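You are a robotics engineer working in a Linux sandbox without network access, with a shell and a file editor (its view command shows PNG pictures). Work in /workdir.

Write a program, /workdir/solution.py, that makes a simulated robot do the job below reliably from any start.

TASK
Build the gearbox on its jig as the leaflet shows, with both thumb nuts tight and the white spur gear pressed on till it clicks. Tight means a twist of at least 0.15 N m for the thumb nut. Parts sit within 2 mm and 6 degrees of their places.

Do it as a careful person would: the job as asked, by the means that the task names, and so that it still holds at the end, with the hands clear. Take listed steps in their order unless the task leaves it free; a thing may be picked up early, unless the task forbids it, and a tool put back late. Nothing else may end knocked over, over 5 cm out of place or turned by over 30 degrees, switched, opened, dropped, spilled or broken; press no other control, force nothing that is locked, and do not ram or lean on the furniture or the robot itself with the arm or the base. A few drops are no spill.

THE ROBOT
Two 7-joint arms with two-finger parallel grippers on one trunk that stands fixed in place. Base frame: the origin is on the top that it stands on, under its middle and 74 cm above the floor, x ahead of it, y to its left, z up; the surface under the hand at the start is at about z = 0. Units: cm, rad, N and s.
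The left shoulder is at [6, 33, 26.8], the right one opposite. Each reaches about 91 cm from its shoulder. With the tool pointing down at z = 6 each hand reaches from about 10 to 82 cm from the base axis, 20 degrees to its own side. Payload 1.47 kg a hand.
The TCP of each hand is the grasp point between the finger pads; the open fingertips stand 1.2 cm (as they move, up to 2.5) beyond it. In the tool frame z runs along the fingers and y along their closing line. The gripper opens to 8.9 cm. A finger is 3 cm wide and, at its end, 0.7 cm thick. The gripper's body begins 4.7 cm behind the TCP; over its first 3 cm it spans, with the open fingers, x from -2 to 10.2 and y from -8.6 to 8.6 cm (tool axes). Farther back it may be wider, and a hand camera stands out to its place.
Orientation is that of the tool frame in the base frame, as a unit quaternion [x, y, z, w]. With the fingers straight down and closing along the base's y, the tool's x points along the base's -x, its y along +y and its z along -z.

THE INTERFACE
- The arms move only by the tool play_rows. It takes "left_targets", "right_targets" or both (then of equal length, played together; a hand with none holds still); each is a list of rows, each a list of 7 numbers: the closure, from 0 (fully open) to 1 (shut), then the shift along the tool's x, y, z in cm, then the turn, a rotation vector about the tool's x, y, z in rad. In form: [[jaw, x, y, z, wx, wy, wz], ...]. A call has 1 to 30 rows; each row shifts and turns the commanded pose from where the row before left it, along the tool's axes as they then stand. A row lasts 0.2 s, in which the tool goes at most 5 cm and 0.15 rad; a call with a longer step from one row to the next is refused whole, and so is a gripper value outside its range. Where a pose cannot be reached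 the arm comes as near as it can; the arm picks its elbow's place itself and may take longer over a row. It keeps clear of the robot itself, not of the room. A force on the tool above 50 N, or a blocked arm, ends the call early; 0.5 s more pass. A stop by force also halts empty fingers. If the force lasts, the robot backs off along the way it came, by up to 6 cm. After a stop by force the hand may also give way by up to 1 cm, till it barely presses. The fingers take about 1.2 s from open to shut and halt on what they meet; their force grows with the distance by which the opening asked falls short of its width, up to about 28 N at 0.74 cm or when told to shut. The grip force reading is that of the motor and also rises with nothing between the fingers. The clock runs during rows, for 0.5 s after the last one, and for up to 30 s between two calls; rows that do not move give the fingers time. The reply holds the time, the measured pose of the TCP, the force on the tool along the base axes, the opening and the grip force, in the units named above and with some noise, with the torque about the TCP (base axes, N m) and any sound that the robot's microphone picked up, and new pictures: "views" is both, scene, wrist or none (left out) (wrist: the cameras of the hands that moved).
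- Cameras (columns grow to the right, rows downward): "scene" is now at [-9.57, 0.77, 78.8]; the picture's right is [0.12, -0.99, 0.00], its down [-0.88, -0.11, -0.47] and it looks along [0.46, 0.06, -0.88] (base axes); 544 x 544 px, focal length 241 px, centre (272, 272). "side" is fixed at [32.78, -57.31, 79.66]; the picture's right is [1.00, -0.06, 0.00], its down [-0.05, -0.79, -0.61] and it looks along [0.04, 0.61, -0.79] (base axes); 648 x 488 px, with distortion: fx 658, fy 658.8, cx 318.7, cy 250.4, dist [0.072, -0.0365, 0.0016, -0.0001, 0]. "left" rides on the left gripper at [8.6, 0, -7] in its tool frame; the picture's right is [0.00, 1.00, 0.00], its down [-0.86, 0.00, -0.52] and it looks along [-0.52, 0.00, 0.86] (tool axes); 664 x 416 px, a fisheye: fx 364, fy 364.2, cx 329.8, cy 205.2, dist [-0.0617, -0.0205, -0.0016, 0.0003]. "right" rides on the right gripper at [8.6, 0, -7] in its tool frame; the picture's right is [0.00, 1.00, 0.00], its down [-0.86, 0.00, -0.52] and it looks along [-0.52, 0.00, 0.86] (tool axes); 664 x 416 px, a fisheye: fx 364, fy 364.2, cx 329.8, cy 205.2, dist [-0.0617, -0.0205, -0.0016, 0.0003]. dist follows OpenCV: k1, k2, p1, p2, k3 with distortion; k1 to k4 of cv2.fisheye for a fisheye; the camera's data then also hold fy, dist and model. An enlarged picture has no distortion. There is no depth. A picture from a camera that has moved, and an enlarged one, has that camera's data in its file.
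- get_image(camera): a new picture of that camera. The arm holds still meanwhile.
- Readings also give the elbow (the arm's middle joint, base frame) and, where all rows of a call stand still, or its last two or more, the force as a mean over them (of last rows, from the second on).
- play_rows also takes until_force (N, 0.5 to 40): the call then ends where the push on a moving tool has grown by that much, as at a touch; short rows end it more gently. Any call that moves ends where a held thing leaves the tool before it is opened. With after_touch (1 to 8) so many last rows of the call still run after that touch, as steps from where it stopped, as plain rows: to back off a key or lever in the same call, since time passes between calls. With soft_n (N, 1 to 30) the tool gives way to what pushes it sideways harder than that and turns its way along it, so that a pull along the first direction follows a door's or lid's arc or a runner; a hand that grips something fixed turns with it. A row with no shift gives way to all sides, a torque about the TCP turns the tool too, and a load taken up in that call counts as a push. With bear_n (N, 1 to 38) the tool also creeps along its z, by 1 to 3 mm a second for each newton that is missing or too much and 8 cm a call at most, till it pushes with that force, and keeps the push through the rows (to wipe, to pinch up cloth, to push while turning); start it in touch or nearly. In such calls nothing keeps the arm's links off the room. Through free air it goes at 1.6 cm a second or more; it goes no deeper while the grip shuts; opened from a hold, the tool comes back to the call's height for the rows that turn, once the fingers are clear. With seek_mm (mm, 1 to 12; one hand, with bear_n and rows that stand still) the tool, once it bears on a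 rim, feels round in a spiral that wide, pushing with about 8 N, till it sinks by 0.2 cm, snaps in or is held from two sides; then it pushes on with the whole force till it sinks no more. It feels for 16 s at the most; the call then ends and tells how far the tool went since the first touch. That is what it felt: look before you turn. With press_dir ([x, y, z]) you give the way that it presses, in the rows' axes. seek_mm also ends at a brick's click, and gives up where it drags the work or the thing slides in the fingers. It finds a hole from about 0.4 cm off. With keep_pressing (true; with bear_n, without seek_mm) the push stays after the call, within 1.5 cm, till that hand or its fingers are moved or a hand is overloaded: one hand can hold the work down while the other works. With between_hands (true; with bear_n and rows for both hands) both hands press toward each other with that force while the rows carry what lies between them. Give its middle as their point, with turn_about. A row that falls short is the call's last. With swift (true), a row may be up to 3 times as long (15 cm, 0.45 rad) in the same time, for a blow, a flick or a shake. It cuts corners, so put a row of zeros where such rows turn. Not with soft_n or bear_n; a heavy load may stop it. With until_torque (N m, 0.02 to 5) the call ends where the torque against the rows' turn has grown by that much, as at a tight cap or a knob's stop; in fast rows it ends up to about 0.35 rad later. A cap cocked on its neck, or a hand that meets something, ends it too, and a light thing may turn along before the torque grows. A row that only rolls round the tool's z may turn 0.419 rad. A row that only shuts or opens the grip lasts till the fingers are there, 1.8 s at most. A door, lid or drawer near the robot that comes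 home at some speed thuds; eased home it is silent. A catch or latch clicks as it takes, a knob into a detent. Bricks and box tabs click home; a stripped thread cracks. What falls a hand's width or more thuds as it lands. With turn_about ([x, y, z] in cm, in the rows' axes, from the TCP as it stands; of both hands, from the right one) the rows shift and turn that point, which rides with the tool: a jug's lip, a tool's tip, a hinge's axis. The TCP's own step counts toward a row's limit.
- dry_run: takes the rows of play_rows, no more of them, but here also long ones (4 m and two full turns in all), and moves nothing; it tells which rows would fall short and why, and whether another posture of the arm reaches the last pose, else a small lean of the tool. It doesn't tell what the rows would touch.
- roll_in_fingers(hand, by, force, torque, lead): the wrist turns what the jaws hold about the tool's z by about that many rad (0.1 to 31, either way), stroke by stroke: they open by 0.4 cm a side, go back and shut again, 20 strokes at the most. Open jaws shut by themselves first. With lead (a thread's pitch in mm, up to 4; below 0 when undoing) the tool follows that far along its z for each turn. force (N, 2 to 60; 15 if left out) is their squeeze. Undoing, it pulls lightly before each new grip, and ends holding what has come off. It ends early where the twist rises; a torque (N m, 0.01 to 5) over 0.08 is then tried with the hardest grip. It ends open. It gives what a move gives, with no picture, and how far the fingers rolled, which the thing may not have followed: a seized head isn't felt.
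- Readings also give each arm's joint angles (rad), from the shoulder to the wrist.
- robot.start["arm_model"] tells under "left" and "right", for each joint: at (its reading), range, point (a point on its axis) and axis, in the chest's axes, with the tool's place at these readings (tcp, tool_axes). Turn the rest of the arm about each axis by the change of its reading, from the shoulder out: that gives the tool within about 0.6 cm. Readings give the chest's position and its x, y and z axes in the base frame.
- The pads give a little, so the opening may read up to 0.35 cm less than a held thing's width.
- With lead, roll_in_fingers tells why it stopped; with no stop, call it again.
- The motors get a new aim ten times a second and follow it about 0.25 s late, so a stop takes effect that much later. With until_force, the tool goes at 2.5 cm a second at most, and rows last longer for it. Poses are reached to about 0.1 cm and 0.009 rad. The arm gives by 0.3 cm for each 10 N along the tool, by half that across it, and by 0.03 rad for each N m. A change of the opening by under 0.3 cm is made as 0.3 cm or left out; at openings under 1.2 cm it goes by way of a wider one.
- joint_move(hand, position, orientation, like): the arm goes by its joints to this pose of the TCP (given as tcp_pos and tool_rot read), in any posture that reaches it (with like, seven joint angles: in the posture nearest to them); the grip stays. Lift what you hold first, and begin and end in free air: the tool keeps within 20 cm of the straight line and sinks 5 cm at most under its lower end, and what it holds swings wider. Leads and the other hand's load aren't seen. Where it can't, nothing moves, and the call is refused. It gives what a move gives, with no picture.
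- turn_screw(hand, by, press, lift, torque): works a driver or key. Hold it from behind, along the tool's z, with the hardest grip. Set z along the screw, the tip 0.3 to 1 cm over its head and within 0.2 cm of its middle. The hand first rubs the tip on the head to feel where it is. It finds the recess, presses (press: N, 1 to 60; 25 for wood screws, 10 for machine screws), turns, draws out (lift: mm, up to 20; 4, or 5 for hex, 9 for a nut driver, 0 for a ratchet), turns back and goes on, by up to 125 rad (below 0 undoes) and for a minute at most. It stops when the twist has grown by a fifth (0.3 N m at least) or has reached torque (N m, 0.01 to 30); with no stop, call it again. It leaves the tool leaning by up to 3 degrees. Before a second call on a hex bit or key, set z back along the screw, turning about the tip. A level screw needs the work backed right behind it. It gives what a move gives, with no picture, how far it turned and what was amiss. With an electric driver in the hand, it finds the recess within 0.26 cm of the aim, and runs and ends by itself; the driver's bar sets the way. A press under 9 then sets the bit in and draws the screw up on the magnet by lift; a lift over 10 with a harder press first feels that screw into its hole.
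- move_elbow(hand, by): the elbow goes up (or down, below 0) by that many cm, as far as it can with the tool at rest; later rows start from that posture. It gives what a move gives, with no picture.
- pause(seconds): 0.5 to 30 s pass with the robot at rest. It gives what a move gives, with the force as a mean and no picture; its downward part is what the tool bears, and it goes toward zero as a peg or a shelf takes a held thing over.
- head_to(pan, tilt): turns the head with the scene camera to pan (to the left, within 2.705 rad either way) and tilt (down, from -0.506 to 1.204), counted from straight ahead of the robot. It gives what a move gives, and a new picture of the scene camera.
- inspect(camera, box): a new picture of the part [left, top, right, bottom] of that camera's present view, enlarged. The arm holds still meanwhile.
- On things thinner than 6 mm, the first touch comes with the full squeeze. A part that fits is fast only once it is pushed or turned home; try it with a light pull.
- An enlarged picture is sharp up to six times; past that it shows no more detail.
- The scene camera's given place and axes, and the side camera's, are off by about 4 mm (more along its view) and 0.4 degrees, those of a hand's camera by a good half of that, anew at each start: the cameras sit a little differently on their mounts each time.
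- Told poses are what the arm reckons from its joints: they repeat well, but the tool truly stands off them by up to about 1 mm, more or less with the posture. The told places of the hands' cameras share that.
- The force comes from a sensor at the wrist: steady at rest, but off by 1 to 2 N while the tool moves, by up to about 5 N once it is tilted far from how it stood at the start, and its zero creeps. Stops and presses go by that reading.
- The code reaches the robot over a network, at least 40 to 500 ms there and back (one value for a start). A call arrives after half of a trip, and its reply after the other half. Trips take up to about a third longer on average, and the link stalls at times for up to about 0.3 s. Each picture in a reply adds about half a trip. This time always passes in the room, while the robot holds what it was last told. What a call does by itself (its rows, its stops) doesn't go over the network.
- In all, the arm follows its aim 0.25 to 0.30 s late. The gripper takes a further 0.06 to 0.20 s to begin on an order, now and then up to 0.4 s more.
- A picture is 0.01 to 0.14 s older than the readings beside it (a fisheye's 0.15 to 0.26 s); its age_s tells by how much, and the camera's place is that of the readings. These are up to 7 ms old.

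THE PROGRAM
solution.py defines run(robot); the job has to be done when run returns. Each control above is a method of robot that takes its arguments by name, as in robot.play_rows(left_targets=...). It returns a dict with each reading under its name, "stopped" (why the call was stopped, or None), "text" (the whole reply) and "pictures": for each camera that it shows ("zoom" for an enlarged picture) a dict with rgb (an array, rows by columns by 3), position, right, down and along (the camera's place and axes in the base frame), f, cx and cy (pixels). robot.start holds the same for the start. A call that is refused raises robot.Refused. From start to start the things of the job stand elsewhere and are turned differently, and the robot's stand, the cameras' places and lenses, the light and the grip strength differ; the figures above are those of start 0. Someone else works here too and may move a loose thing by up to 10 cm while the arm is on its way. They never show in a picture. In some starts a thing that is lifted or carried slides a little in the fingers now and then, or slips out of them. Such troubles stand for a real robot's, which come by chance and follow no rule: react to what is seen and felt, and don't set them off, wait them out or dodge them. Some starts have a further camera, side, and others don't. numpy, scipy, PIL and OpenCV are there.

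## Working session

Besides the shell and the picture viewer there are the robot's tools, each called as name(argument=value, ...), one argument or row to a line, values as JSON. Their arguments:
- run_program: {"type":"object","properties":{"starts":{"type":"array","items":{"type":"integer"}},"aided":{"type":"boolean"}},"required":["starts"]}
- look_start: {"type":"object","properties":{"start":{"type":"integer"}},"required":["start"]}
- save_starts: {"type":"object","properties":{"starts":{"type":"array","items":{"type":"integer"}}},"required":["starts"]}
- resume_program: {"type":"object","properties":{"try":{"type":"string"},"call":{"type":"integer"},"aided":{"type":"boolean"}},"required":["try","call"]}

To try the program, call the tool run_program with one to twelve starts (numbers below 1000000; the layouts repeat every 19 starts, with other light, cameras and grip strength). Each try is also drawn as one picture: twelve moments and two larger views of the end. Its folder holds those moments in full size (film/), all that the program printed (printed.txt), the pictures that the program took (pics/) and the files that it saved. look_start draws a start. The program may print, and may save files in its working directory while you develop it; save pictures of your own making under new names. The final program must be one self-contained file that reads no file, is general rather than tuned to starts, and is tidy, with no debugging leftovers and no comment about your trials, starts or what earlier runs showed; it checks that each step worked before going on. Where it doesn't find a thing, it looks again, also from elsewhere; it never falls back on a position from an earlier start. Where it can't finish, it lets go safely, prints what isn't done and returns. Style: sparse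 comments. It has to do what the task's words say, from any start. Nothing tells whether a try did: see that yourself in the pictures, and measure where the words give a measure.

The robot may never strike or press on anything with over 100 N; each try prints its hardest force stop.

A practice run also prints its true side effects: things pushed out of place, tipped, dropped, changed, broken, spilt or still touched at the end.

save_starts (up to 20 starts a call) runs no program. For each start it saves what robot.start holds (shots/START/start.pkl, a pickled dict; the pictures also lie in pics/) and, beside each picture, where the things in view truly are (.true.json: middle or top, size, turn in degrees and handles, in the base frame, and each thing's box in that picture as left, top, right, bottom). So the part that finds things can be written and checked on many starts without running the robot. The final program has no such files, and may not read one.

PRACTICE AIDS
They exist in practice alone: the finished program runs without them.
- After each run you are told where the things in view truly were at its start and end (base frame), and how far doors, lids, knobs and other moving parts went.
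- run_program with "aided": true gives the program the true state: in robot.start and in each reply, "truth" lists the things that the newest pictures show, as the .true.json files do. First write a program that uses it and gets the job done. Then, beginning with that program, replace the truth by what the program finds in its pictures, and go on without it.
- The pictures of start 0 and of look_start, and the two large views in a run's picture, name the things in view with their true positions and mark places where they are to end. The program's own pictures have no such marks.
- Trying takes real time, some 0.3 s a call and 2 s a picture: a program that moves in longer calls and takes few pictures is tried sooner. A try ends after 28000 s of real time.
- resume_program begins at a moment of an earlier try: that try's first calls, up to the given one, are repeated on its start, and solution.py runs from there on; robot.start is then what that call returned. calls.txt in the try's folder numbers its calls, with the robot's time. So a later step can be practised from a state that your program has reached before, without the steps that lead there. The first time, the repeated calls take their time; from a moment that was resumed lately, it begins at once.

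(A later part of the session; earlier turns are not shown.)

```bash
cd /workdir && cat src/e_vision.py
```

```text
# ---------------------------------------------------------------- seeing

NOTHING = np.zeros((0, 16))


def ramp(v, low, high):
    return np.clip((v - low) / (high - low), 0, 1)


def smoothed(image, sigma):
    return cv2.GaussianBlur(image, (0, 0), sigma)


def sample(image, uv):
    flat = uv.reshape(-1, uv.shape[-2], 2).astype(np.float32)
    return cv2.remap(image, flat, None, cv2.INTER_LINEAR).reshape(uv.shape[:-1] + image.shape[2:])


def doubled(t):
    """The normal to an image direction, at twice its angle, so that its sign does not matter."""
    t = unit(t)
    return np.stack([t[..., 1] ** 2 - t[..., 0] ** 2, -2 * t[..., 0] * t[..., 1]], -1)


class View:
    """A pinhole picture with its camera. A hand's camera is placed by that hand's calibration."""

    def __init__(self, picture, arm=None):
        self.rgb, self.f, self.arm = picture['rgb'], picture['f'], arm
        self.centre = np.array([picture['cx'], picture['cy']]) - 0.5
        self.size = np.array(self.rgb.shape[1::-1])
        self.eye = np.array(picture['position'], float)
        self.axes = Rotation.from_matrix(np.array([picture['right'], picture['down'], picture['along']]).T).as_matrix()
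        self.blockers = np.zeros((0, 3)), np.zeros(0)
        self.tint, self.cache = 0.3, {}
        if arm is not None:
            self.tool = arm.p.copy(), self.axes @ CAMERA_AXES.T
            self.place()

    def place(self):
        self.eye, self.axes = self.arm.camera(*self.tool)

    def project(self, points):
        v = (points - self.eye) @ self.axes
        return self.f * v[..., :2] / np.maximum(v[..., 2:], 0.1) + self.centre

    def ground(self, uv, z):
        ray = np.c_[(uv - self.centre) / self.f, np.ones(len(uv))] @ self.axes.T
        return self.eye + ray * (z - self.eye[2]) / np.minimum(ray[:, 2:], -1e-3)

    def scale(self, point):
        return self.f / max((point - self.eye) @ self.axes[:, 2], 1)

    def sees(self, points, cover=NOTHING):
        uv = self.project(points)
        return (((uv > 2) & (uv < self.size - 3)).all(1) & ~hidden(points, self.eye, cover)
                & ~behind_balls(points, self.eye, *self.blockers))

    def colours(self):
        if 'colours' not in self.cache:
            rgb = smoothed(self.rgb.astype(np.float32), 1.0)
            logs = np.log(rgb + 6)
            u, v, light = logs[..., 0] - logs[..., 1], logs[..., 1] - logs[..., 2], rgb.max(2) / np.median(rgb.max(2))
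            grey = ramp(np.hypot(u, v - 0.03), 0.24, 0.14)
            self.cache['colours'] = [
                ramp(v - 0.5 * np.minimum(u, 0.25), 0.3, 0.46) * ramp(u, -0.16, -0.06) * ramp(u, 0.6, 0.45),
                ramp(v + 0.3 * u, 0.08, 0.2) * ramp(u, -0.1, -0.2),
                ramp(v, -0.2, -0.33) * ramp(u, -0.15, -0.3), ramp(u, 0.38, 0.58) * ramp(v, 0.55, 0.35),
                grey, ramp(np.hypot(u, v - 0.03), 0.34, 0.24) * ramp(light, 1.1, 1.35), grey * ramp(light, 1.1, 0.8)]
        return self.cache['colours']

    def slopes(self, sigma):
        """Edge strength by direction, and the same evened out so that faint edges count like bold ones."""
        sigma = 1.5 ** max(0, round(np.log(sigma / 0.8) / np.log(1.5))) * 0.8
        if sigma not in self.cache:
            image = smoothed(np.sqrt(self.rgb.astype(np.float32) + 4), sigma)
            gx, gy = (cv2.Sobel(image, cv2.CV_32F, *d) for d in ((1, 0), (0, 1)))
            xx, yy, xy = dot(gx, gx), dot(gy, gy), dot(gx, gy)
            raw = np.dstack([xx - yy, 2 * xy]) / np.float32(max(np.percentile(xx + yy, 40), 0.02 / sigma ** 2))
            strength = norm(raw)
            peak = smoothed(cv2.dilate(strength, np.ones((int(3 * sigma) | 1,) * 2, np.uint8)), sigma / 2)
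            self.cache[sigma] = raw, raw / (peak + 8)[..., None]
        return self.cache[sigma]

    def pooled(self, grain, point):
        """Edge directions and colours, spread over `grain` cm at the depth of a point."""
        scale = self.scale(point)
        fine, pool = max(0.8, 0.022 * scale, 0.2 * grain * scale), 1.3 ** round(np.log(grain * scale) / np.log(1.3))
        if ('pool', pool) not in self.cache:
            shrink = max(1, int(pool / 1.5))
            small = [cv2.resize(m[:len(m) // shrink * shrink, :m.shape[1] // shrink * shrink], None, fx=1 / shrink,
                                fy=1 / shrink, interpolation=cv2.INTER_AREA) for m in [self.slopes(fine)[1]] + self.colours()]
            gain = np.float32(np.hypot(pool, fine) / fine)
            field = smoothed(small[0], pool / shrink) * gain
            field /= np.maximum(1, norm(field) / 0.9)[..., None]
            self.cache['pool', pool] = shrink, field, [smoothed(2 * m - 1, 0.5 * pool / shrink) for m in small[1:]]
        return self.cache['pool', pool]


def weights(view, edges, paint):
    """Shares of edges and paint in a score. A thing that shows little cannot score in full."""
    return edges[:, 6] / (edges[:, 6].sum() + 15), view.tint * paint[:, 4] / (np.abs(paint[:, 4]).sum() + 3)


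def distinct(along, weight):
    """Edge directions less most of their mean, so that mere stripes do not score."""
    return along - 0.7 * (weight @ along)[..., None, :]


def scores(thing, views, grain, shifts, turns, spins, cover=NOTHING):
    """How well the thing matches the pictures after each of some small moves."""
    total, kind = 0, thing.kind
    R = rot(turns) @ thing.R
    for view in views:
        edges, spinning, paint = thing.features(view, cover)
        shrink, field, colours = view.pooled(grain, thing.middle)
        we, wp = weights(view, edges, paint)

        def pixels(points, R):
            return (view.project((points - kind.middle) @ R.swapaxes(1, 2) + (thing.middle + shifts)[:, None]) + 0.5) / shrink - 0.5

        spun = R @ rot(spins[:, None] * Z)
        uv, ahead = (np.concatenate([pixels(points[spinning], spun), pixels(points[~spinning], R)], 1)
                     for points in (edges[:, :3], edges[:, :3] + 0.02 * edges[:, 3:6]))
        if len(edges):
            total = total + dot(sample(field, uv), distinct(doubled(ahead - uv), we)) @ we
        for c in np.unique(paint[:, 3]):
            some = paint[:, 3] == c
            total = total + sample(colours[int(c)], pixels(paint[some, :3], R)) @ wp[some]
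    return total / len(views) + np.zeros(len(shifts))


def climb(thing, views, spread, grains, cover=NOTHING, axes=np.eye(3), tries=160):
    """Moves the thing to where it matches best, by trying ever smaller random moves."""
    random, kind = np.random.default_rng(0), thing.kind
    shape = np.diag(np.r_[spread, 0.5 * kind.period] ** 2 + 1e-12)
    for n, grain in enumerate(grains):
        moves = random.multivariate_normal(np.zeros(7), shape, tries)
        moves[0] = 0
        if n < len(grains) // 2:
            moves[1::3, 6] = (random.random(len(moves[1::3])) - 0.5) * kind.period
        shifts, turns = moves[:, :3] @ axes.T, moves[:, 3:6] @ axes.T
        if kind.round:
            turns -= np.outer(turns @ thing.axis, thing.axis)
        score = scores(thing, views, grain, shifts, turns, moves[:, 6], cover)
        best = np.argsort(-score)[:tries // 10]
        top = best[0]
        share = np.exp((score[best] - score[top]) / (0.5 * (score[top] - score[best[-1]]) + 1e-6))
        share /= share.sum()
        spin = moves[top, 6] + share @ np.clip(wrap(moves[best, 6] - moves[top, 6], kind.period + 1e-9), -0.1 * kind.period, 0.1 * kind.period)
        thing = thing.shifted(share @ shifts[best], share @ turns[best], spin)
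        thing.score = score[top]
        shape = 0.45 * shape + 0.55 * np.cov(moves[best].T)
    return thing


def guesses(kind, views, point, radius, attitudes, heights=(0.0,), keep=6):
    """Likely poses near a point, by matching the thing in each attitude at every place."""
    grain = max(kind.grain, 1.2 / views[0].scale(point))
    steps = np.arange(-radius, radius + 1e-6, grain)
    depths = np.array([kind.depth(R) for R in attitudes])
    levels = np.arange(depths.min() + heights[0], depths.max() + heights[-1] + 2 * grain, 1.5 * grain)
    grid = np.stack(np.meshgrid(levels, point[0] + steps, point[1] + steps, indexing='ij'), -1)[..., [1, 2, 0]]
    middle = np.r_[point[:2], depths[0] + np.mean(heights)]
    crops = []
    for view in views:
        shrink, field, colours = view.pooled(grain, middle)
        step, at = 0.8 * grain * view.scale(middle), view.project(middle)
        offsets = np.round((view.project(grid) - at) / step).astype(int)
        half = int(1.5 * kind.size / (0.8 * grain)) + 1
        span = min(np.abs(offsets).max(), 200)
        line = np.arange(-half - span, half + span + 1) * step
        uv = (at + np.stack(np.meshgrid(line, line), -1) + 0.5) / shrink - 0.5
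        used = [int(c) for c in np.unique(kind.paint[:, 3])]
        layers = [*cv2.split(sample(field, uv)), *(sample(colours[c], uv) for c in used)]
        index = np.clip(offsets + span, 0, 2 * span) @ [1, 2 * span + 1]
        crops.append((view, step, at, half, used, layers, index))
    found = []
    for R, depth in zip(attitudes, depths):
        some = np.nonzero((levels > depth + heights[0] - 0.76 * grain) & (levels < depth + heights[-1] + 0.76 * grain))[0]
        centre = np.r_[point[:2], levels[some].mean()]
        thing, total = Thing(kind, centre - R @ kind.middle, R), 0
        for view, step, at, half, used, layers, index in crops:
            edges, _, paint = thing.features(view)
            we, wp = weights(view, edges, paint)
            points = np.r_[edges[:, :3], paint[:, :3], edges[:, :3] + 0.02 * edges[:, 3:6]] @ R.T + thing.p
            uv, n = (view.project(points) - view.project(centre)) / step, len(edges)
            cells = np.clip(np.round(uv).astype(int) + half, 0, 2 * half) @ [1, 2 * half + 1]
            along = distinct(doubled(uv[-n:] - uv[:n]), we) * we[:, None]
            parts = [(cells[:n], along[:, 0]), (cells[:n], along[:, 1])] + [(cells[n:-n], wp * (paint[:, 3] == c)) for c in used]
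            match = sum(cv2.matchTemplate(layer, np.bincount(*part, (2 * half + 1) ** 2).reshape(2 * half + 1, -1).astype(np.float32),
                                          cv2.TM_CCORR) for layer, part in zip(layers, parts))
            total = total + match.ravel()[index[some]] / len(views)
        for _ in range(2):
            best = np.unravel_index(total.argmax(), total.shape)
            place = grid[some[best[0]], best[1], best[2]]
            found.append(Thing(kind, place - R @ kind.middle, R, total[best]))
            total[:, norm(grid[0, ..., :2] - place[:2]) < 1.2] = -1
    found.sort(key=lambda t: -t.score)
    kept = []
    for thing in found:
        if len(kept) < keep and all(norm(thing.middle - k.middle) > 1.0 or thing.axis @ k.axis < 0.88 for k in kept):
            kept.append(thing)
    return kept


def settle(thing, views, spread, cover=NOTHING, axes=np.eye(3), reaches=(0.12, 0.08, 0.05, 0.04), calibrate=None):
    """Fits the thing's edges to those in the pictures. Its score becomes the share of them that are there."""
    spread = np.r_[spread, thing.kind.period, [0.3] * 3 + [0.006] * 3 if calibrate else [0] * 6] + 1e-7
    gone = np.r_[np.zeros(7), calibrate.mount if calibrate else np.zeros(6)]
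    for reach in reaches:
        rows, misses, trust, shares = [], [], [], []
        for view in views:
            edges, spinning, _ = thing.features(view, cover)
            if len(edges) < 5:
                shares.append(0)
                continue
            points, along = edges[:, :3] @ thing.R.T + thing.p, edges[:, 3:6] @ thing.R.T
            uv, scale = view.project(points), view.scale(thing.middle)
            t = unit(view.project(points + 0.01 * along) - uv)
            n, far = t[:, ::-1] * [1, -1], max(reach * scale, 1.6)
            raw, even = view.slopes(max(far / 5, 0.012 * scale))
            d = np.linspace(-1.2 * far, 1.2 * far, 25)
            where = uv[:, None] + d[:, None] * n[:, None]
            profile = np.sqrt(np.maximum(dot(sample(raw, where), doubled(t)[:, None]), 0))
            peaks = (profile[:, 1:-1] >= profile[:, 2:]) & (profile[:, 1:-1] > profile[:, :-2])
            i, j = np.arange(len(uv)), (peaks * np.sqrt(profile[:, 1:-1]) * np.exp(-(d[1:-1] / far) ** 2)).argmax(1) + 1
            a, b, c = profile[i, j - 1], profile[i, j], profile[i, j + 1]
            miss = (d[j] + (d[1] - d[0]) * np.clip(0.5 * (a - c) / np.minimum(a - 2 * b + c, -1e-6), -1, 1)) / far
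            clear = ramp(dot(sample(even, where)[i, j], doubled(t)), 0.1, 0.5) * peaks.any(1) * edges[:, 6]
            v = (points - view.eye) @ view.axes
            g = np.c_[n, -dot(n, v[:, :2]) / v[:, 2]] @ view.axes.T * view.f / v[:, 2:] / far
            turn = np.cross(points - thing.middle, g)
            spin = turn @ thing.axis
            if thing.kind.round:
                turn = turn - np.outer(spin, thing.axis)
            camera = -np.c_[g @ view.tool[1], np.cross(points - view.eye, g) @ view.tool[1]] if calibrate else np.zeros((len(g), 6))
            rows.append(np.c_[g @ axes, turn @ axes, spin * spinning, camera])
            misses.append(miss)
            trust.append(clear)
            shares.append(clear @ np.exp(-(miss / 0.7) ** 2) / (edges[:, 6].sum() + 5))
        if not rows:
            thing.score, thing.shares = 0, shares
            return thing
        J, miss, trust = np.vstack(rows), np.concatenate(misses), np.concatenate(trust)
        step = np.zeros(13)
        for _ in range(5):
            w = 2 * trust / (1 + ((miss - J @ step) / 0.45) ** 2) ** 2
            step = np.linalg.solve(J.T @ (J * w[:, None]) + np.diag(spread ** -2), J.T @ (w * miss) - gone / spread ** 2)
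        gone += step
        turn = axes @ step[3:6]
        thing = thing.shifted(axes @ step[:3], turn - thing.kind.round * (turn @ thing.axis) * thing.axis, step[6])
        thing.score, thing.shares = np.mean(shares), shares
        if calibrate:
            calibrate.mount = calibrate.mount + step[7:]
            for view in views:
                view.place()
    return thing


def overhead(views, low, high, scale):
    """Pictures from one place, joined into one that looks straight down on a part of the bench."""
    eye = views[0].eye
    xs, ys = np.arange(high[0], low[0], -1 / scale), np.arange(high[1], low[1], -1 / scale)
    floor = np.stack([*np.meshgrid(xs, ys, indexing='ij'), np.zeros((len(xs), len(ys)))], -1)
    rgb, covered = 0, 0
    for view in views:
        uv = view.project(floor)
        inside = np.clip(np.minimum(uv, view.size - 1 - uv).min(-1, keepdims=True), 0, 40) ** 2 * (view.f / 100) ** 6
        rgb, covered = rgb + inside * sample(view.rgb, uv), covered + inside
    rgb = np.where(covered > 0, rgb / (covered + 1e-9), np.median(views[0].rgb, (0, 1)))
    joined = View(dict(rgb=rgb.astype(np.uint8), f=scale * eye[2], position=eye, right=-Y, down=-X, along=-Z,
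                       cx=(high[1] - eye[1]) * scale + 0.5, cy=(high[0] - eye[0]) * scale + 0.5))
    joined.blockers, joined.covered, joined.tint = views[0].blockers, covered[..., 0] > 0, 0.8
    return joined


def hints(kind, view, cover):
    """Places where an overhead picture has a patch of the thing's colour, or for a grey gear, much fine detail."""
    scale, colour = view.f / view.eye[2], int(kind.paint[0, 3])
    sigma = min(0.45 * kind.size, 2.5) * scale
    if kind.round and colour == GREY:
        field = view.slopes(0.06 * scale)[0]
        field = field / (norm(field) + 10)[..., None]
        sigma = 0.55 * kind.solids[:, 3].max() * scale
        heat = smoothed(norm(field), sigma) - norm(smoothed(field, sigma))
    else:
        heat = smoothed(view.colours()[colour], sigma) - 0.9 * smoothed(view.colours()[colour], 2.2 * sigma)
    width = int(max(kind.size, 2) * scale) | 1
    v, u = np.nonzero((heat == cv2.dilate(heat, np.ones((width, width), np.uint8))) & (heat > 0.07))
    order = np.argsort(-heat[v, u])
    points = view.ground(np.c_[u, v][order], kind.height / 2)
    return points[view.sees(points, cover)]


def scout(kind, view, cover, others=(), any_way_up=False):
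    """Things of a kind in an overhead picture, the likeliest first."""
    found, points = [], hints(kind, view, cover)
    for other in others:
        if other.kind.round and other.kind is not kind and other.score > 0.9:
            points = points[norm(view.project(points) - view.project(other.middle)) > 0.7 * other.kind.size * view.scale(other.p)]
    attitudes = [R for R in kind.attitudes if any_way_up or R[2, 2] > 0.75]
    for point in points[:40 if kind is INPUT else 14 if kind.size < 3 else 6]:
        for guess in guesses(kind, [view], point, 0.6 * kind.size + 0.3, attitudes, keep=2):
            spread = [0.2, 0.2, 0.1] + ([0.15] * 3 if kind.round else [0, 0, 0.04])
            found.append(climb(guess, [view], spread, kind.grain * np.array([1, 1, 0.8, 0.6, 0.5, 0.5]), tries=100))
            found[-1].score -= 0.1 * min(tilt_of(found[-1].axis), 1.2) * kind.round
    kept = []
    for thing in sorted(found, key=lambda t: -t.score):
        if all(norm(thing.middle - k.middle) > max(1.9, 0.7 * kind.size) for k in kept):
            kept.append(thing)
    return kept


def refine(thing, views, cover, spread=(0.15,) * 6, axes=np.eye(3)):
    return climb(thing, views, spread, thing.kind.grain * np.array([1, 1, 0.8, 0.7, 0.6, 0.5, 0.4, 0.4]), cover, axes)


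def rated(thing, view, cover):
    """The thing, with a score from 0 to 1 for how surely the picture shows it just so."""
    still = np.zeros((1, 3))
    match = scores(thing, [view], 0.4 * thing.kind.grain, still, still, np.zeros(1), cover)[0]
    return Thing(thing.kind, thing.p, thing.R, (thing.score + match) / 2)


def sharpen(thing, views, cover):
    """Fits a thing to all pictures, then closely to the last: the arm stands a little differently for each."""
    ray, depth = frame(thing.middle - views[-1].eye, X), 0.3
    if len(views) > 1:
        thing, depth = refine(refine(thing, views, cover), views[-1:], cover, [0.12, 0.12] + [0.02] * 4, ray), 0.05
    thing = settle(thing, views[-1:], [0.15, 0.15, depth] + [0.1] * 3, cover, ray, (0.14, 0.1, 0.07, 0.05, 0.04))
    if thing.kind in (BEARING, NUT) and thing.axis[2] < 0:
        thing = thing.shifted(0, PI * thing.R[:, 0])
    return rated(thing, views[-1], cover)


def locate(kind, views, point, radius, heights, cover):
    """The best match for a thing near a point."""
    spread = [0.15] * 3 + ([0.15] * 3 if kind.round else [0.05, 0.08, 0.03])
    found = [refine(guess, views, cover, spread) for guess in guesses(kind, views, point, radius, kind.attitudes, heights, 6)]
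    found.sort(key=lambda t: -t.score)
    best = found[0]
    if abs(best.axis[2]) < 0.9 or not kind.round:
        widest = best.p + best.R @ kind.solids[kind.solids[:, 3].argmax(), :3]
        over = rot(PI * best.R[:, 1])
        found.append(refine(best.carried(widest - over @ widest, over), views, cover, spread))
    found = [sharpen(t, views, cover) for t in found if t.score > best.score - 0.15]
    return max(found, key=lambda t: t.score + 0.03 * t.axis[2])
```

```bash
cd /workdir && cat src/f_arm.py src/g_bench.py
```

```text
# ---------------------------------------------------------------- moving an arm

FULL_OPENING = 8.88
CAMERA_PLACE = np.array([8.58, 0, -7.0])
CAMERA_AXES = frame(np.array([-0.517, 0, 0.856]), Y)
TRAVEL_HEIGHT = 6.8
JOINT_WEIGHT = np.array([1, 1.2, 0.7, 0.8, 0.5, 0.5, 0.25])


class Lost(Trouble):
    """The held part has left the fingers."""


class Stuck(Trouble):
    """A part lies where it cannot be grasped."""


def centred(held, height):
    """A part in the tool frame, once the fingers have closed on it at some height on its axis."""
    R = frame(held.axis * [1, 0, 1], held.R[:, 0] if held.kind.round else held.R[:, 0] * Y)
    return Thing(held.kind, (held.p + height * held.axis) * [1, 0, 1] - height * R[:, 2], R)


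class Arm:
    def __init__(self, robot, side, world):
        self.robot, self.side, self.world = robot, side, world
        self.kin = Kinematics(robot.start['arm_model'][side], np.array(robot.start['chest position']))
        self.lens = robot.start['pictures'][side]
        self.mount = np.zeros(6)
        self.jig = self.held = self.hold = None
        self.stowed = False
        self.refused = []
        self.random = np.random.default_rng(1)
        self.read(robot.start)
        self.jaw = float(np.clip(1 - self.opening / FULL_OPENING, 0, 1))
        self.resync()
        self.parked = np.array([0, -0.9, 0, 1.45, 0, 2.0, 0])
        owner = np.r_[self.kin.owner, [7] * len(hand_balls(0))]
        self.pairs = np.nonzero((owner[:, None] + 4 <= owner) & (owner[:, None] < 4) | (owner[:, None] == 4) & (owner == 7))

    def read(self, reply):
        self.reply = reply
        self.p = np.array(reply[self.side + '_tcp_pos'])
        self.R = Rotation.from_quat(reply[self.side + '_tool_rot']).as_matrix()
        self.q = np.array(reply[self.side + '_joint angles'])
        self.force = np.array(reply[self.side + '_contact_force'])
        self.opening = reply[self.side + '_grip_width']

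    def resync(self):
        self.aim, self.aim_R = self.p.copy(), self.R.copy()

    def hand(self, opening=None):
        balls = hand_balls(self.opening if opening is None else opening)
        return balls if self.held is None else np.r_[balls, self.held.balls()]

    def balls(self):
        return self.kin.body(self.q, self.hand())

    def kept_clear(self):
        """The balls that the other arm must avoid. Only one arm works at a time; the other one is parked first."""
        return self.kin.body(self.parked if self.stowed else self.q, hand_balls(FULL_OPENING))

    def clearance(self, Q, hand, solids, hand_too=True):
        """How much room each posture has to spare. In free air the hand needs more than at work."""
        C, r = self.kin.body(Q, hand)
        links, base = len(self.kin.owner), int((self.kin.owner < 2).sum())
        end = len(r) if hand_too else links
        margin = np.where(np.arange(len(r)) < links, 1.3, np.maximum(1.0, 0.3 * r))
        room = (distance(C[:, base:end], solids) - (r + margin)[base:end]).min(1)
        if hand_too:
            room = np.minimum(room, (C[:, links:, 2] - r[links:]).min(1) - TRAVEL_HEIGHT)
        i, j = self.pairs
        room = np.minimum(room, (norm(C[:, i] - C[:, j]) - r[i] - r[j]).min(1) - 0.3)
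        other, ro = self.other.kept_clear()
        other, ro = other[ro > 1.4], ro[ro > 1.4]
        apart = np.sqrt(np.maximum(dot(C, C)[:, base:, None] + dot(other, other) - 2 * C[:, base:] @ other.T, 0))
        return np.minimum(room, (apart - ro - r[base:, None]).min((1, 2)) - 1.0)

    def posture(self, p, R, hand, solids, then=(), start=None):
        """The cost and the best posture at a pose in free air, from which the poses in `then` can be reached too."""
        start = self.q if start is None else start
        near, arrives = self.kin.follow(start[None], p, R)
        Q = np.r_[near[arrives], self.kin.postures(p, R)]
        cost = (0.5 * norm((Q - start) * JOINT_WEIGHT) + 0.2 * Q[:, 2] ** 2 + 0.12 * Q[:, 4] ** 2
                + 3 * np.maximum(0.35 - self.kin.room(Q), 0))
        for q in self.refused:
            cost += 6 * np.exp(-norm(Q - q) ** 2 / 0.3)
        order = np.argsort(cost)
        for some in (order[:12:2], order[12::3]):
            if not len(some):
                continue
            room, low = self.clearance(Q[some], hand, solids), Q[some]
            for pose in then:
                low, arrives = self.kin.follow(low, *pose)
                room = np.minimum(room, np.where(arrives, self.clearance(low, hand, solids, False), -9))
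            total = np.where(room > 0, cost[some] + 0.25 * np.maximum(2 - room, 0), np.inf)
            if np.isfinite(total.min()):
                return total.min(), Q[some][total.argmin()]
        return np.inf, None

    def route(self, goal, direct=True):
        """Postures between which the joints can go straight, ending at the goal."""
        hand, solids = self.hand(), self.world.solids()
        least = min(0, *self.clearance(np.array([self.q, goal]), hand, solids)) - 0.1

        def free(a, b):
            n = int(norm((a - b) * JOINT_WEIGHT) / 0.035) + 3
            return all(self.clearance(Q, hand, solids).min() >= least for Q in (np.linspace(a, b, 6), np.linspace(a, b, n)))

        if direct and free(self.q, goal):
            return [goal]
        ends = []
        for q in (self.q, goal):
            p, R = self.kin.pose(q)
            raised = [self.kin.follow(q[None], p + up * Z, R) for up in (3, 8, 16, 26)]
            ends.append([[q]] + [[q, r[0]] for r, arrives in raised if arrives[0] and free(q, r[0])])
        for n in range(400):
            for tree in ends:
                branch = tree[self.random.integers(len(tree))]
                toward = self.parked if n % 3 == 0 else (self.q + goal) / 2
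                q = branch[-1] + self.random.random() * (toward - branch[-1]) + self.random.normal(0, 0.1 + n / 500, 7)
                if n and self.kin.room(q) > 0.1 and free(branch[-1], q):
                    tree.append(branch + [q])
            pairs = [(a, b) for a in ends[0] for b in ends[1] if n == 0 or a is ends[0][-1] or b is ends[1][-1]]
            paths = [a + b[::-1] for a, b in pairs if len(a + b) > 2]
            paths.sort(key=lambda path: norm(np.diff(path, axis=0) * JOINT_WEIGHT).sum())
            for path in paths[:25 if n == 0 else 2]:
                if all(free(a, b) for a, b in zip(path, path[1:])):
                    return path[1:]
        raise Trouble('no free way for the %s arm' % self.side)

    def hop(self, goal):
        p, R = self.kin.pose(goal)
        way = self.kin.pose(np.linspace(self.q, goal, 9))[0]
        if norm(way - np.linspace(way[0], way[-1], 9)).max() > 10 or way[:, 2].min() < min(way[0, 2], p[2]) - 3:
            self.hop((self.q + goal) / 2)
            return self.hop(goal)
        reply = self.robot.joint_move(hand=self.side, position=p.tolist(), like=goal.tolist(),
                                      orientation=Rotation.from_matrix(R).as_quat().tolist())
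        self.aim, self.aim_R = p, R
        self.after(reply)
        if reply['stopped']:
            raise Trouble('the %s arm was stopped: %s' % (self.side, reply['stopped']))

    def travel(self, goal):
        for attempt in range(3):
            try:
                for q in self.route(goal, attempt == 0):
                    self.hop(q)
                return
            except self.robot.Refused:
                pass
        self.refused.append(goal)
        raise Trouble('the %s arm refuses a posture' % self.side)

    def park(self):
        if norm(self.q - self.parked) > 0.1:
            self.travel(self.parked)

    def after(self, reply):
        self.read(reply)
        if reply['stopped'] or 'out of reach' in reply['text']:
            self.aim = self.p.copy()
            if 'lies on the row' not in reply['text']:
                self.resync()
        if self.held is not None and self.jaw == 1 and self.opening < 0.3:
            raise Lost('the %s slipped out' % self.held.kind.name)

    def rows_to(self, stages, R):
        """Rows that go straight from place to place, each stage at its own pace, and turn to R in the first."""
        rows, at, axes = [], self.aim, self.aim_R
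        for p, step in stages:
            turn = rotvec(axes.T @ R)
            n = int(max(norm(p - at) / step, norm(turn) / 0.1)) + 1
            rows += [[self.jaw, *((p - at) @ axes @ rot(turn * k / n) / n).tolist(), *(turn / n).tolist()] for k in range(n)]
            at, axes = p, R
        return rows

    def play(self, rows, **options):
        for first in range(0, len(rows), 30):
            reply = self.robot.play_rows(**{self.side + '_targets': rows[first:first + 30]}, **options)
            for row in rows[first:first + 30]:
                self.aim, self.aim_R = self.aim + self.aim_R @ row[1:4], self.aim_R @ rot(row[4:])
            self.after(reply)
            if reply['stopped']:
                break
        return reply

    def line(self, p, R=None, step=3.0, **options):
        return self.play(self.rows_to([(p, step)], self.aim_R if R is None else R), **options)

    def grip(self, opening):
        jaw = float(np.clip(1 - opening / FULL_OPENING, 0, 1))
        if jaw != self.jaw:
            self.jaw = jaw
            self.play([[jaw, 0, 0, 0, 0, 0, 0]])

    def release(self):
        self.held = None
        self.grip(self.opening + 1.0)

    def bear(self, force, rows=None):
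        """Pushes down for a while, giving way sideways, and eases off again."""
        down = (-Z @ self.aim_R).tolist()
        reply = self.play(rows or [[self.jaw, 0, 0, 0, 0, 0, 0]] * 12, bear_n=force, soft_n=2, press_dir=down)
        self.play([[self.jaw, 0, 0, 0, 0, 0, 0]] * 6, bear_n=1.5, press_dir=down)
        self.resync()
        return reply

    def jiggle(self, held, angle):
        """Twists a held part to and fro about its axis under a light push."""
        rows = [[self.jaw, 0, 0, 0, *(s * angle / 3 * held.axis).tolist()] for s in [0] * 3 + [1] * 3 + [-1] * 6 + [1] * 3 + [0] * 3]
        self.play(rows, bear_n=4, soft_n=2, press_dir=(-Z @ self.aim_R).tolist(), turn_about=held.middle.tolist())
        self.resync()

    def roll(self, angle, torque, lead):
        reply = self.robot.roll_in_fingers(hand=self.side, by=angle, force=15, torque=torque, lead=lead)
        self.read(reply)
        self.resync()
        self.jaw = 1 - self.opening / FULL_OPENING
        return reply

    def camera(self, p, R):
        return p + R @ (CAMERA_PLACE + self.mount[:3]), R @ rot(self.mount[3:]) @ CAMERA_AXES

    def look(self, point, half):
        """An enlarged picture round a point, from where the hand is."""
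        eye, axes = self.camera(self.p, self.R)
        v = (point - eye) @ axes + 1e-6
        ring = unit(v) + np.tan(np.arcsin(min(half / norm(v), 0.8))) * heading(np.arange(8) * PI / 4) @ frame(v, X).T
        angle = np.arctan2(norm(ring[:, :2]), ring[:, 2])
        angle *= 1 + sum(k * angle ** (2 * i + 2) for i, k in enumerate(self.lens['dist']))
        uv = self.lens['f'] * angle[:, None] * unit(ring[:, :2]) + [self.lens['cx'], self.lens['cy']]
        size = np.array(self.lens['rgb'].shape[1::-1])
        box = np.r_[np.clip(uv.min(0), 0, size - 60), np.clip(uv.max(0), 60, size)]
        picture = self.robot.inspect(camera=self.side, box=[int(b) for b in box])['pictures']['zoom']
        view = View(picture, self)
        (own, radii), (other, other_radii) = self.balls(), self.other.balls()
        keep = (norm(own - view.eye) > 6) & ((radii > 4.5) | (radii < 1.6)) & (np.arange(len(radii)) < len(self.kin.owner) + len(hand_balls(0)))
        view.blockers = np.r_[own[keep], other], np.r_[radii[keep], other_radii]
        return view

    def choose(self, options, hand, start=None, enough=5):
        """The cheapest of the options (cost, p, R, later poses), as (cost, posture, option)."""
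        solids, best = self.world.solids(), (np.inf, None, None)
        now = self.R if start is None else self.kin.pose(start)[1]
        margin = hand[:, 3] + np.maximum(1.0, 0.3 * hand[:, 3])
        for option in sorted(options, key=lambda o: o[0] + 0.1 * norm(o[2][:, 0] - now[:, 0])):
            extra, p, R, then = option[:4]
            if enough <= 0 or extra > best[0]:
                break
            if (distance(hand[:, :3] @ R.T + p, solids) < margin).any():
                continue
            cost, q = self.posture(p, R, hand, solids, then, start)
            enough -= q is not None
            if cost + extra < best[0]:
                best = (cost + extra, q, option)
        return best

    def vantage(self, point, reach=19.0, unlike=(), toward=None):
        """A posture from which the camera sees a point, from another side than the places in `unlike`."""
        solids, options = self.world.solids(), []
        blockers = [np.concatenate(v) for v in zip(self.other.kept_clear(), (b[:8] for b in self.balls()))]
        for a in np.arange(24) * PI / 12:
            for lean, slant, far, cost in [(0, 0.55, 1, 0), (0, 0.35, 1.1, 0.15), (0, 0.8, 1.1, 0.3), (0.35, 0.8, 1.15, 0.6),
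                                           (-0.4, 0.3, 1.3, 0.6), (0, 0.5, 1.45, 0.7), (0.6, 0.85, 1.5, 1.0), (-0.9, 0.25, 1.6, 1.2)]:
                eye = point + far * reach * (np.cos(slant) * Z + np.sin(slant) * heading(a))
                R = facing(a) @ rot(-lean * Y)
                cost += sum(3 * max(0, 0.55 - norm(unit(eye - point) - unit(e - point))) for e in unlike)
                if toward is not None:
                    cost += 0.4 * (1 - heading(a) @ toward)
                sight = point + unit(eye - point) * 4 + np.array([[0, 0, 0], [1.5, 0, 0], [-1.5, 0, 0], [0, 1.5, 0], [0, -1.5, 0]])
                cost += 4 * (hidden(sight, eye, solids) | behind_balls(sight, eye, *blockers)).mean()
                options.append((cost, eye - R @ CAMERA_PLACE, R, ()))
        return self.choose(options, self.hand())


# ---------------------------------------------------------------- what is on the bench

KIT = {BLOCK: 1, BOARD: 1, PLATE: 1, IDLER: 1, OUTPUT: 1, SPUR: 1, BEARING: 6, NUT: 2, INPUT: 1}
# Scores from which a thing counts as possibly and as surely seen from afar, and as seen from close by.
MAYBE = {BLOCK: 1.0, BOARD: 1.0, PLATE: 0.7, IDLER: 0.3, OUTPUT: 0.25, SPUR: 0.6, BEARING: 0.6, NUT: 0.8, INPUT: 0.5}
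SURELY = {BLOCK: 0, BOARD: 0, PLATE: 1.0, IDLER: 0.55, OUTPUT: 0.5, SPUR: 0.78, BEARING: 0.95, NUT: 1.05, INPUT: 0.66}
CLOSE = {PLATE: 0.6, IDLER: 0.5, OUTPUT: 0.5, SPUR: 0.5, BEARING: 0.58, NUT: 0.66, INPUT: 0.5}
EXAMINED = 2.0


def solids_of(things):
    return np.vstack([NOTHING] + [t.solids() for t in things])


class Bench:
    def __init__(self):
        self.room, self.leaflets, self.jig, self.built = [], [], None, []
        self.leads = {kind: [] for kind in KIT}
        self.mistaken = []
        self.spots = self.unseen = None

    def fixed(self):
        return np.vstack([MAST, BENCH, *self.room, solids_of(self.leaflets), solids_of([self.jig] if self.jig else [])])

    def solids(self):
        return np.r_[HEAD, self.fixed(), solids_of(self.built)]

    def wanted(self, kind):
        return KIT[kind] - sum(t.kind is kind for t in self.built)

    def loose(self):
        return [t for kind, leads in self.leads.items() for t in leads[:self.wanted(kind)]]

    def missing(self):
        return [kind for kind, leads in self.leads.items()
                if SURELY[kind] and sum(t.score > SURELY[kind] for t in leads) < self.wanted(kind)]

    def clutter(self, near, reach, but=None):
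        """The solids within reach of a point."""
        solids = np.r_[self.solids(), solids_of(t for t in self.loose() if t is not but)]
        return solids[[distance(near, s[None]) < reach for s in solids]]

    def support(self, near, reach):
        """The highest place at which a thing may lie near a point."""
        tops = [t.solids()[:2, [2, 5]].sum(1).max() for t in [self.jig] + self.built
                if distance(near * [1, 1, 0] + Z, t.solids()) < reach + 5 * (t is not self.jig)]
        return max(tops + [1.5])

    def forget(self, lead):
        self.leads[lead.kind] = [t for t in self.leads[lead.kind] if t is not lead]

    def remember(self, thing):
        """Notes a thing seen from close by, in place of what was guessed of it."""
        known = Thing(thing.kind, thing.p, thing.R, EXAMINED)
        self.leads[thing.kind] = [known] + [t for t in self.leads[thing.kind] if norm(t.middle - thing.middle) > 1.9]
        return known

    def set_out(self, jig):
        """Marks out the work area: the jig is screwed to the bench, in a corner of the room."""
        self.jig = jig
        self.room = [wall(jig.p + 57.5 * Y, -Y), wall(jig.p + 44 * X, -X)]
        spots = jig.p * [1, 1, 0] + [[x, y, 0.6] for x in np.arange(-32.0, 37, 2) for y in np.arange(-42.0, 43, 2)]
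        self.spots = spots[distance(spots, np.r_[MAST, BASES]) > 0.8]
        self.unseen = np.ones(len(self.spots), bool)

    def rest(self, thing, eye):
        """Slides a thing along the line of sight to where it lies on what is there."""
        below = [self.jig] + self.built + [t for t in self.loose() if not t.kind.round and t.kind is not thing.kind]
        solids, ray = np.r_[BENCH, solids_of(below)], (eye - thing.middle) / (eye - thing.middle)[2]
        low = thing.shifted((thing.kind.depth(thing.R) - thing.middle[2]) * ray)
        balls = low.balls()
        for up in np.arange(0, 7 if thing.kind.round else 1.5, 0.1) if thing.kind not in (BLOCK, BOARD) else ():
            if (distance(balls[:, :3] + up * ray, solids) - balls[:, 3]).min() > -0.25:
                return low.shifted((up + 0.2 * (up > 0)) * ray)
        return low

    def absorb(self, view, any_way_up):
        """Renews the leads in all that an overhead picture shows."""
        cover = np.r_[MAST, solids_of(self.leaflets)]

        def shown(points):
            u, v = np.clip(view.project(points).astype(int), 0, view.size - 1).T
            return view.sees(points, cover) & view.covered[v, u]

        def coincide(a, b, within):
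            return norm(view.project(a.middle) - view.project(b.middle)) < within * view.scale(a.middle)

        for kind, old in self.leads.items():
            if not self.wanted(kind):
                self.leads[kind] = []
                continue
            known = [t for t in self.built + self.mistaken if t.kind is kind]
            known += [Thing(PLATE, self.jig.p + 2 * Z)] * (kind is PLATE)
            new = [self.rest(t, view.eye) for t in scout(kind, view, cover, self.loose(), any_way_up)
                   if t.score > MAYBE[kind] and not any(coincide(t, k, 1.3) for k in known)]
            kept = [t for t in old if not shown(t.middle + 0.5 * kind.size * heading(np.arange(6.0))).all()
                    or t.score == EXAMINED and any(coincide(t, n, 0.5) for n in new)]
            self.leads[kind] = []
            for thing in sorted(kept + new, key=lambda t: -t.score):
                if not any(coincide(thing, t, 1.5) for t in self.leads[kind]):
                    self.leads[kind].append(thing)
        self.unseen &= ~shown(self.spots) & ~hidden(self.spots, np.array([0, self.jig.p[1], 80]), solids_of(self.leaflets))

    def lying_on(self, thing):
        """Loose parts that would come along if the thing were lifted."""
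        balls = thing.balls()
        swept = np.vstack([balls[:, :3] + up * Z for up in np.arange(0.5, 6, 0.5)])
        return [t for t in self.loose() if t is not thing and t.kind in CLOSE and t.score > SURELY[t.kind]
                and (distance(swept, t.solids()) - np.tile(balls[:, 3], 11)).min() < -0.1]

    def free_spots(self, near):
        """Bare places on the bench, the handiest first."""
        spots = self.spots[~self.unseen & (np.abs(self.spots - self.jig.p) < [20, 26, 9]).all(1)]
        room = distance(spots, np.r_[MAST, BASES, solids_of([self.jig] + self.leaflets + self.loose())])
        cost = 0.04 * norm(spots - near) - np.minimum(room, 7) + 0.4 * np.maximum(14 - distance(spots, np.r_[MAST, BASES]), 0)
        return spots[np.argsort(cost)[:12]] * [1, 1, 0]
```

```bash
cd /workdir && cat src/h_plan.py
```

```text
# ---------------------------------------------------------------- planning grasps

# Where a part can be held: radius, height on its axis, and how far the fingertips reach past that point.
# It goes into the gearbox by the first hold; the second serves to turn it upright.
HOLDS = {BEARING: [(1.1, 0.5, 0.2)], NUT: [(0.98, 0.75, 0.45)], PLATE: [(2.2, 0.55, 0.3)],
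         OUTPUT: [(0.4, 3.6, 0.5), (2.69, 1.2, 0.5)], IDLER: [(0.4, 3.6, 0.5), (2.69, 2.2, 0.5)],
         INPUT: [(0.4, 4.1, 0.8), (1.19, 2.2, 0.5)], SPUR: [(0.85, 1.15, 0.4), (2.36, 0.3, 0.25)]}
# How far above its seat a part first meets the gearbox, and how far above it the fingers can let go.
ENTRY = {BEARING: 0.5, OUTPUT: 0.6, IDLER: 0.9, INPUT: 0.9, PLATE: 2.3, NUT: 1.2, SPUR: 1.1}
LET_GO = {BEARING: 0.27, OUTPUT: 0, IDLER: 0, INPUT: 0, PLATE: 0, NUT: 0.6, SPUR: 0.1}
OVER_GEARBOX = 9.4


def spare(balls, p, R, solids):
    """The room round some balls in the tool frame, for one tool pose or an array of them."""
    return (distance(balls[:, :3] @ R.swapaxes(-1, -2) + p[..., None, :], solids) - balls[:, 3]).min(-1)


def above(arm, hand, p, R, least=0.0):
    """The first place straight above a pose at which the hand counts as being in free air."""
    wide = hand + np.outer(np.maximum(1.0, 0.3 * hand[:, 3]) + 0.15, [0, 0, 0, 1])
    up = max(least, TRAVEL_HEIGHT + 0.2 - ((hand[:, :3] @ R.T + p)[:, 2] - hand[:, 3]).min()) + np.arange(0, 16.0)
    free = spare(wide, p + up[:, None] * Z, R, arm.world.solids()) > 0
    return p + up[free.argmax()] * Z


def spins(kind):
    return rot(np.arange(0, 2 * PI, PI / 12 if kind.round else PI)[:, None] * Z)


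def seatings(held, hold, seat, solids):
    """Tool poses that put a held part on its seat with the hand clear, as (cost, p, R)."""
    kind, width = held.kind, 2 * HOLDS[held.kind][hold][0]
    if hold or tilt_of(-held.axis) > (0.14 if kind is SPUR else 0.9):
        return []
    R = seat.R @ spins(kind) @ held.R.T
    p = seat.p - R @ held.p
    balls = np.r_[hand_balls(width), hand_balls(width + 0.9)]
    room = spare(balls, p + LET_GO[kind] * Z, R, solids)
    sideways = spare(balls, p + (LET_GO[kind] + 0.7) * Z, R, solids)
    return [(0.8 * max(0.5 - s, 0), *pose) for r, s, *pose in zip(room, sideways, p, R) if r > -0.04]


def plan_seating(arm, held, hold, seat, start=None):
    hand = np.r_[hand_balls(2 * HOLDS[held.kind][hold][0]), held.balls()]
    options = [(cost, above(arm, hand, p, R, OVER_GEARBOX - seat.p[2]), R, [(p, R)])
               for cost, p, R in seatings(held, hold, seat, arm.world.solids())]
    return arm.choose(options, hand, start)


def settings(held, hold):
    """Attitudes in which a held part can be set down on the bench, as (cost, tool axes, tool place over the spot)."""
    kind, balls = held.kind, hand_balls(2 * HOLDS[held.kind][hold][0] + 0.4)
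    upright = held.R.T if kind not in (BEARING, NUT) or held.axis[2] < 0 else rot(PI * X) @ held.R.T
    for lean in np.arange(0, 2.7, 0.13):
        for sign in (1, -1):
            R = rot(sign * lean * upright[:, 1]) @ upright
            p = kind.depth(R @ held.R) * Z - R @ held.middle
            if R[2, 2] < -0.35 and spare(balls, p, R, BENCH) > 0.1:
                return lean, p, R
    return None


def grips(kind):
    """Ways to take a part, as (cost, hold, place along it, pitch, shift along the tool's x, reach, opening)."""
    for hold, (radius, _, reach) in enumerate(HOLDS[kind]):
        for along in (0,) if kind.round else (0, -1.8, 1.8, -3.6, 3.6):
            for pitch in np.array([0, 0.2, 0.4, 0.6, 0.8, 1.05, 1.3, 1.6, 1.9] if kind.round else [0, 0.2, 0.4]):
                for sign in (1, -1) if pitch else (1,):
                    for shift in (0, -0.8, 0.8) if kind.round else (0,):
                        for less in (0, 0.25) if reach > 0.35 else (0,):
                            for gap in (1.4, 0.7):
                                cost = (2 * hold + 0.1 * abs(along) + 1.2 * pitch + 0.45 * abs(shift) + 1.6 * less
                                        + 0.5 * (1.4 - gap))
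                                yield cost, hold, along, sign * pitch, shift, reach - less, 2 * radius + gap


class Grasp:
    def __init__(self, hold, opening, direct, p, R):
        self.hold, self.opening, self.direct, self.p, self.R = hold, opening, direct, p, R
        self.near = p - 2.5 * R[:, 2]

    def balls(self, kind):
        return np.r_[hand_balls(self.opening), hand_balls(2 * HOLDS[kind][self.hold][0] + 0.2)]

    def room(self, kind, solids):
        way = np.array([self.p, self.p - 1.2 * self.R[:, 2], self.near, self.near + 2 * Z, self.near + 5 * Z])
        return spare(self.balls(kind), way, self.R, solids).min()


def plan_grasp(arm, thing, seat, failed=(), seen_from=None):
    """The best grasp of a part that is to go on its seat, or without a seat to be set down, as (cost, posture, grasp)."""
    kind, bench = thing.kind, arm.world
    clutter = bench.clutter(thing.middle, kind.size + 14, thing)
    best, lying = (np.inf, None, None), Thing(kind, np.zeros(3))
    upright = thing.R @ spins(kind)
    for cost, hold, along, pitch, shift, reach, opening in sorted(grips(kind)):
        if cost + 0.3 > best[0]:
            break
        radius, height, _ = HOLDS[kind][hold]
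        tool = facing(np.array(0.0 if kind.round else PI / 2)) @ rot(pitch * Y)
        tcp = np.array([0, along, height]) + tool @ [shift, 0, reach - fingertip(2 * radius)]
        R, p = upright @ tool, thing.p + upright @ tcp
        balls = Grasp(hold, opening, False, tcp, tool).balls(kind)
        room = spare(balls, p, R, clutter)
        usable = (R[:, 2, 2] < -0.35) & (room > 0.04)
        if not usable.any() or spare(balls, tcp, tool, lying.solids()) < -0.02:
            continue
        held = lying.relative(tcp, tool)
        direct = seat is not None and bool(seatings(held, hold, seat, bench.solids()))
        if not direct:
            setting = settings(held, hold)
            if setting is None or setting[0] > max(tilt_of(thing.axis) - 0.4, 0.3):
                continue
            cost += 2.5 * (seat is not None) + 2 * setting[0]
        options, hand = [], hand_balls(opening)
        for k in np.nonzero(usable)[0] if cost + 0.3 < best[0] else ():
            grasp = Grasp(hold, opening, direct, p[k], R[k])
            sideways = Grasp(hold, opening, direct, p[k] + 0.6 * Z, R[k]).room(kind, clutter)
            extra = 0.7 * tilt_of(-R[k][:, 2]) ** 2 + 2.5 * max(0.7 - sideways, 0) + 2 * abs(R[k][2, 1]) ** 2
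            extra += sum(2 * np.exp(-norm(rotvec(f.R.T @ R[k])) ** 2 / 0.3) for f in failed if norm(f.p - p[k]) < 3)
            if grasp.room(kind, clutter) > 0.04 and cost + extra < best[0]:
                high = above(arm, hand, grasp.near, R[k])
                if seen_from is not None:
                    extra += max(0, 0.45 - norm(unit(high + R[k] @ CAMERA_PLACE - thing.middle) - unit(seen_from - thing.middle)))
                options.append((cost + extra, high, R[k], [(grasp.near, R[k]), (p[k], R[k])], grasp))
        total, q, option = arm.choose(options, hand)
        if total < best[0]:
            best = total, q, option[4]
    return best
```

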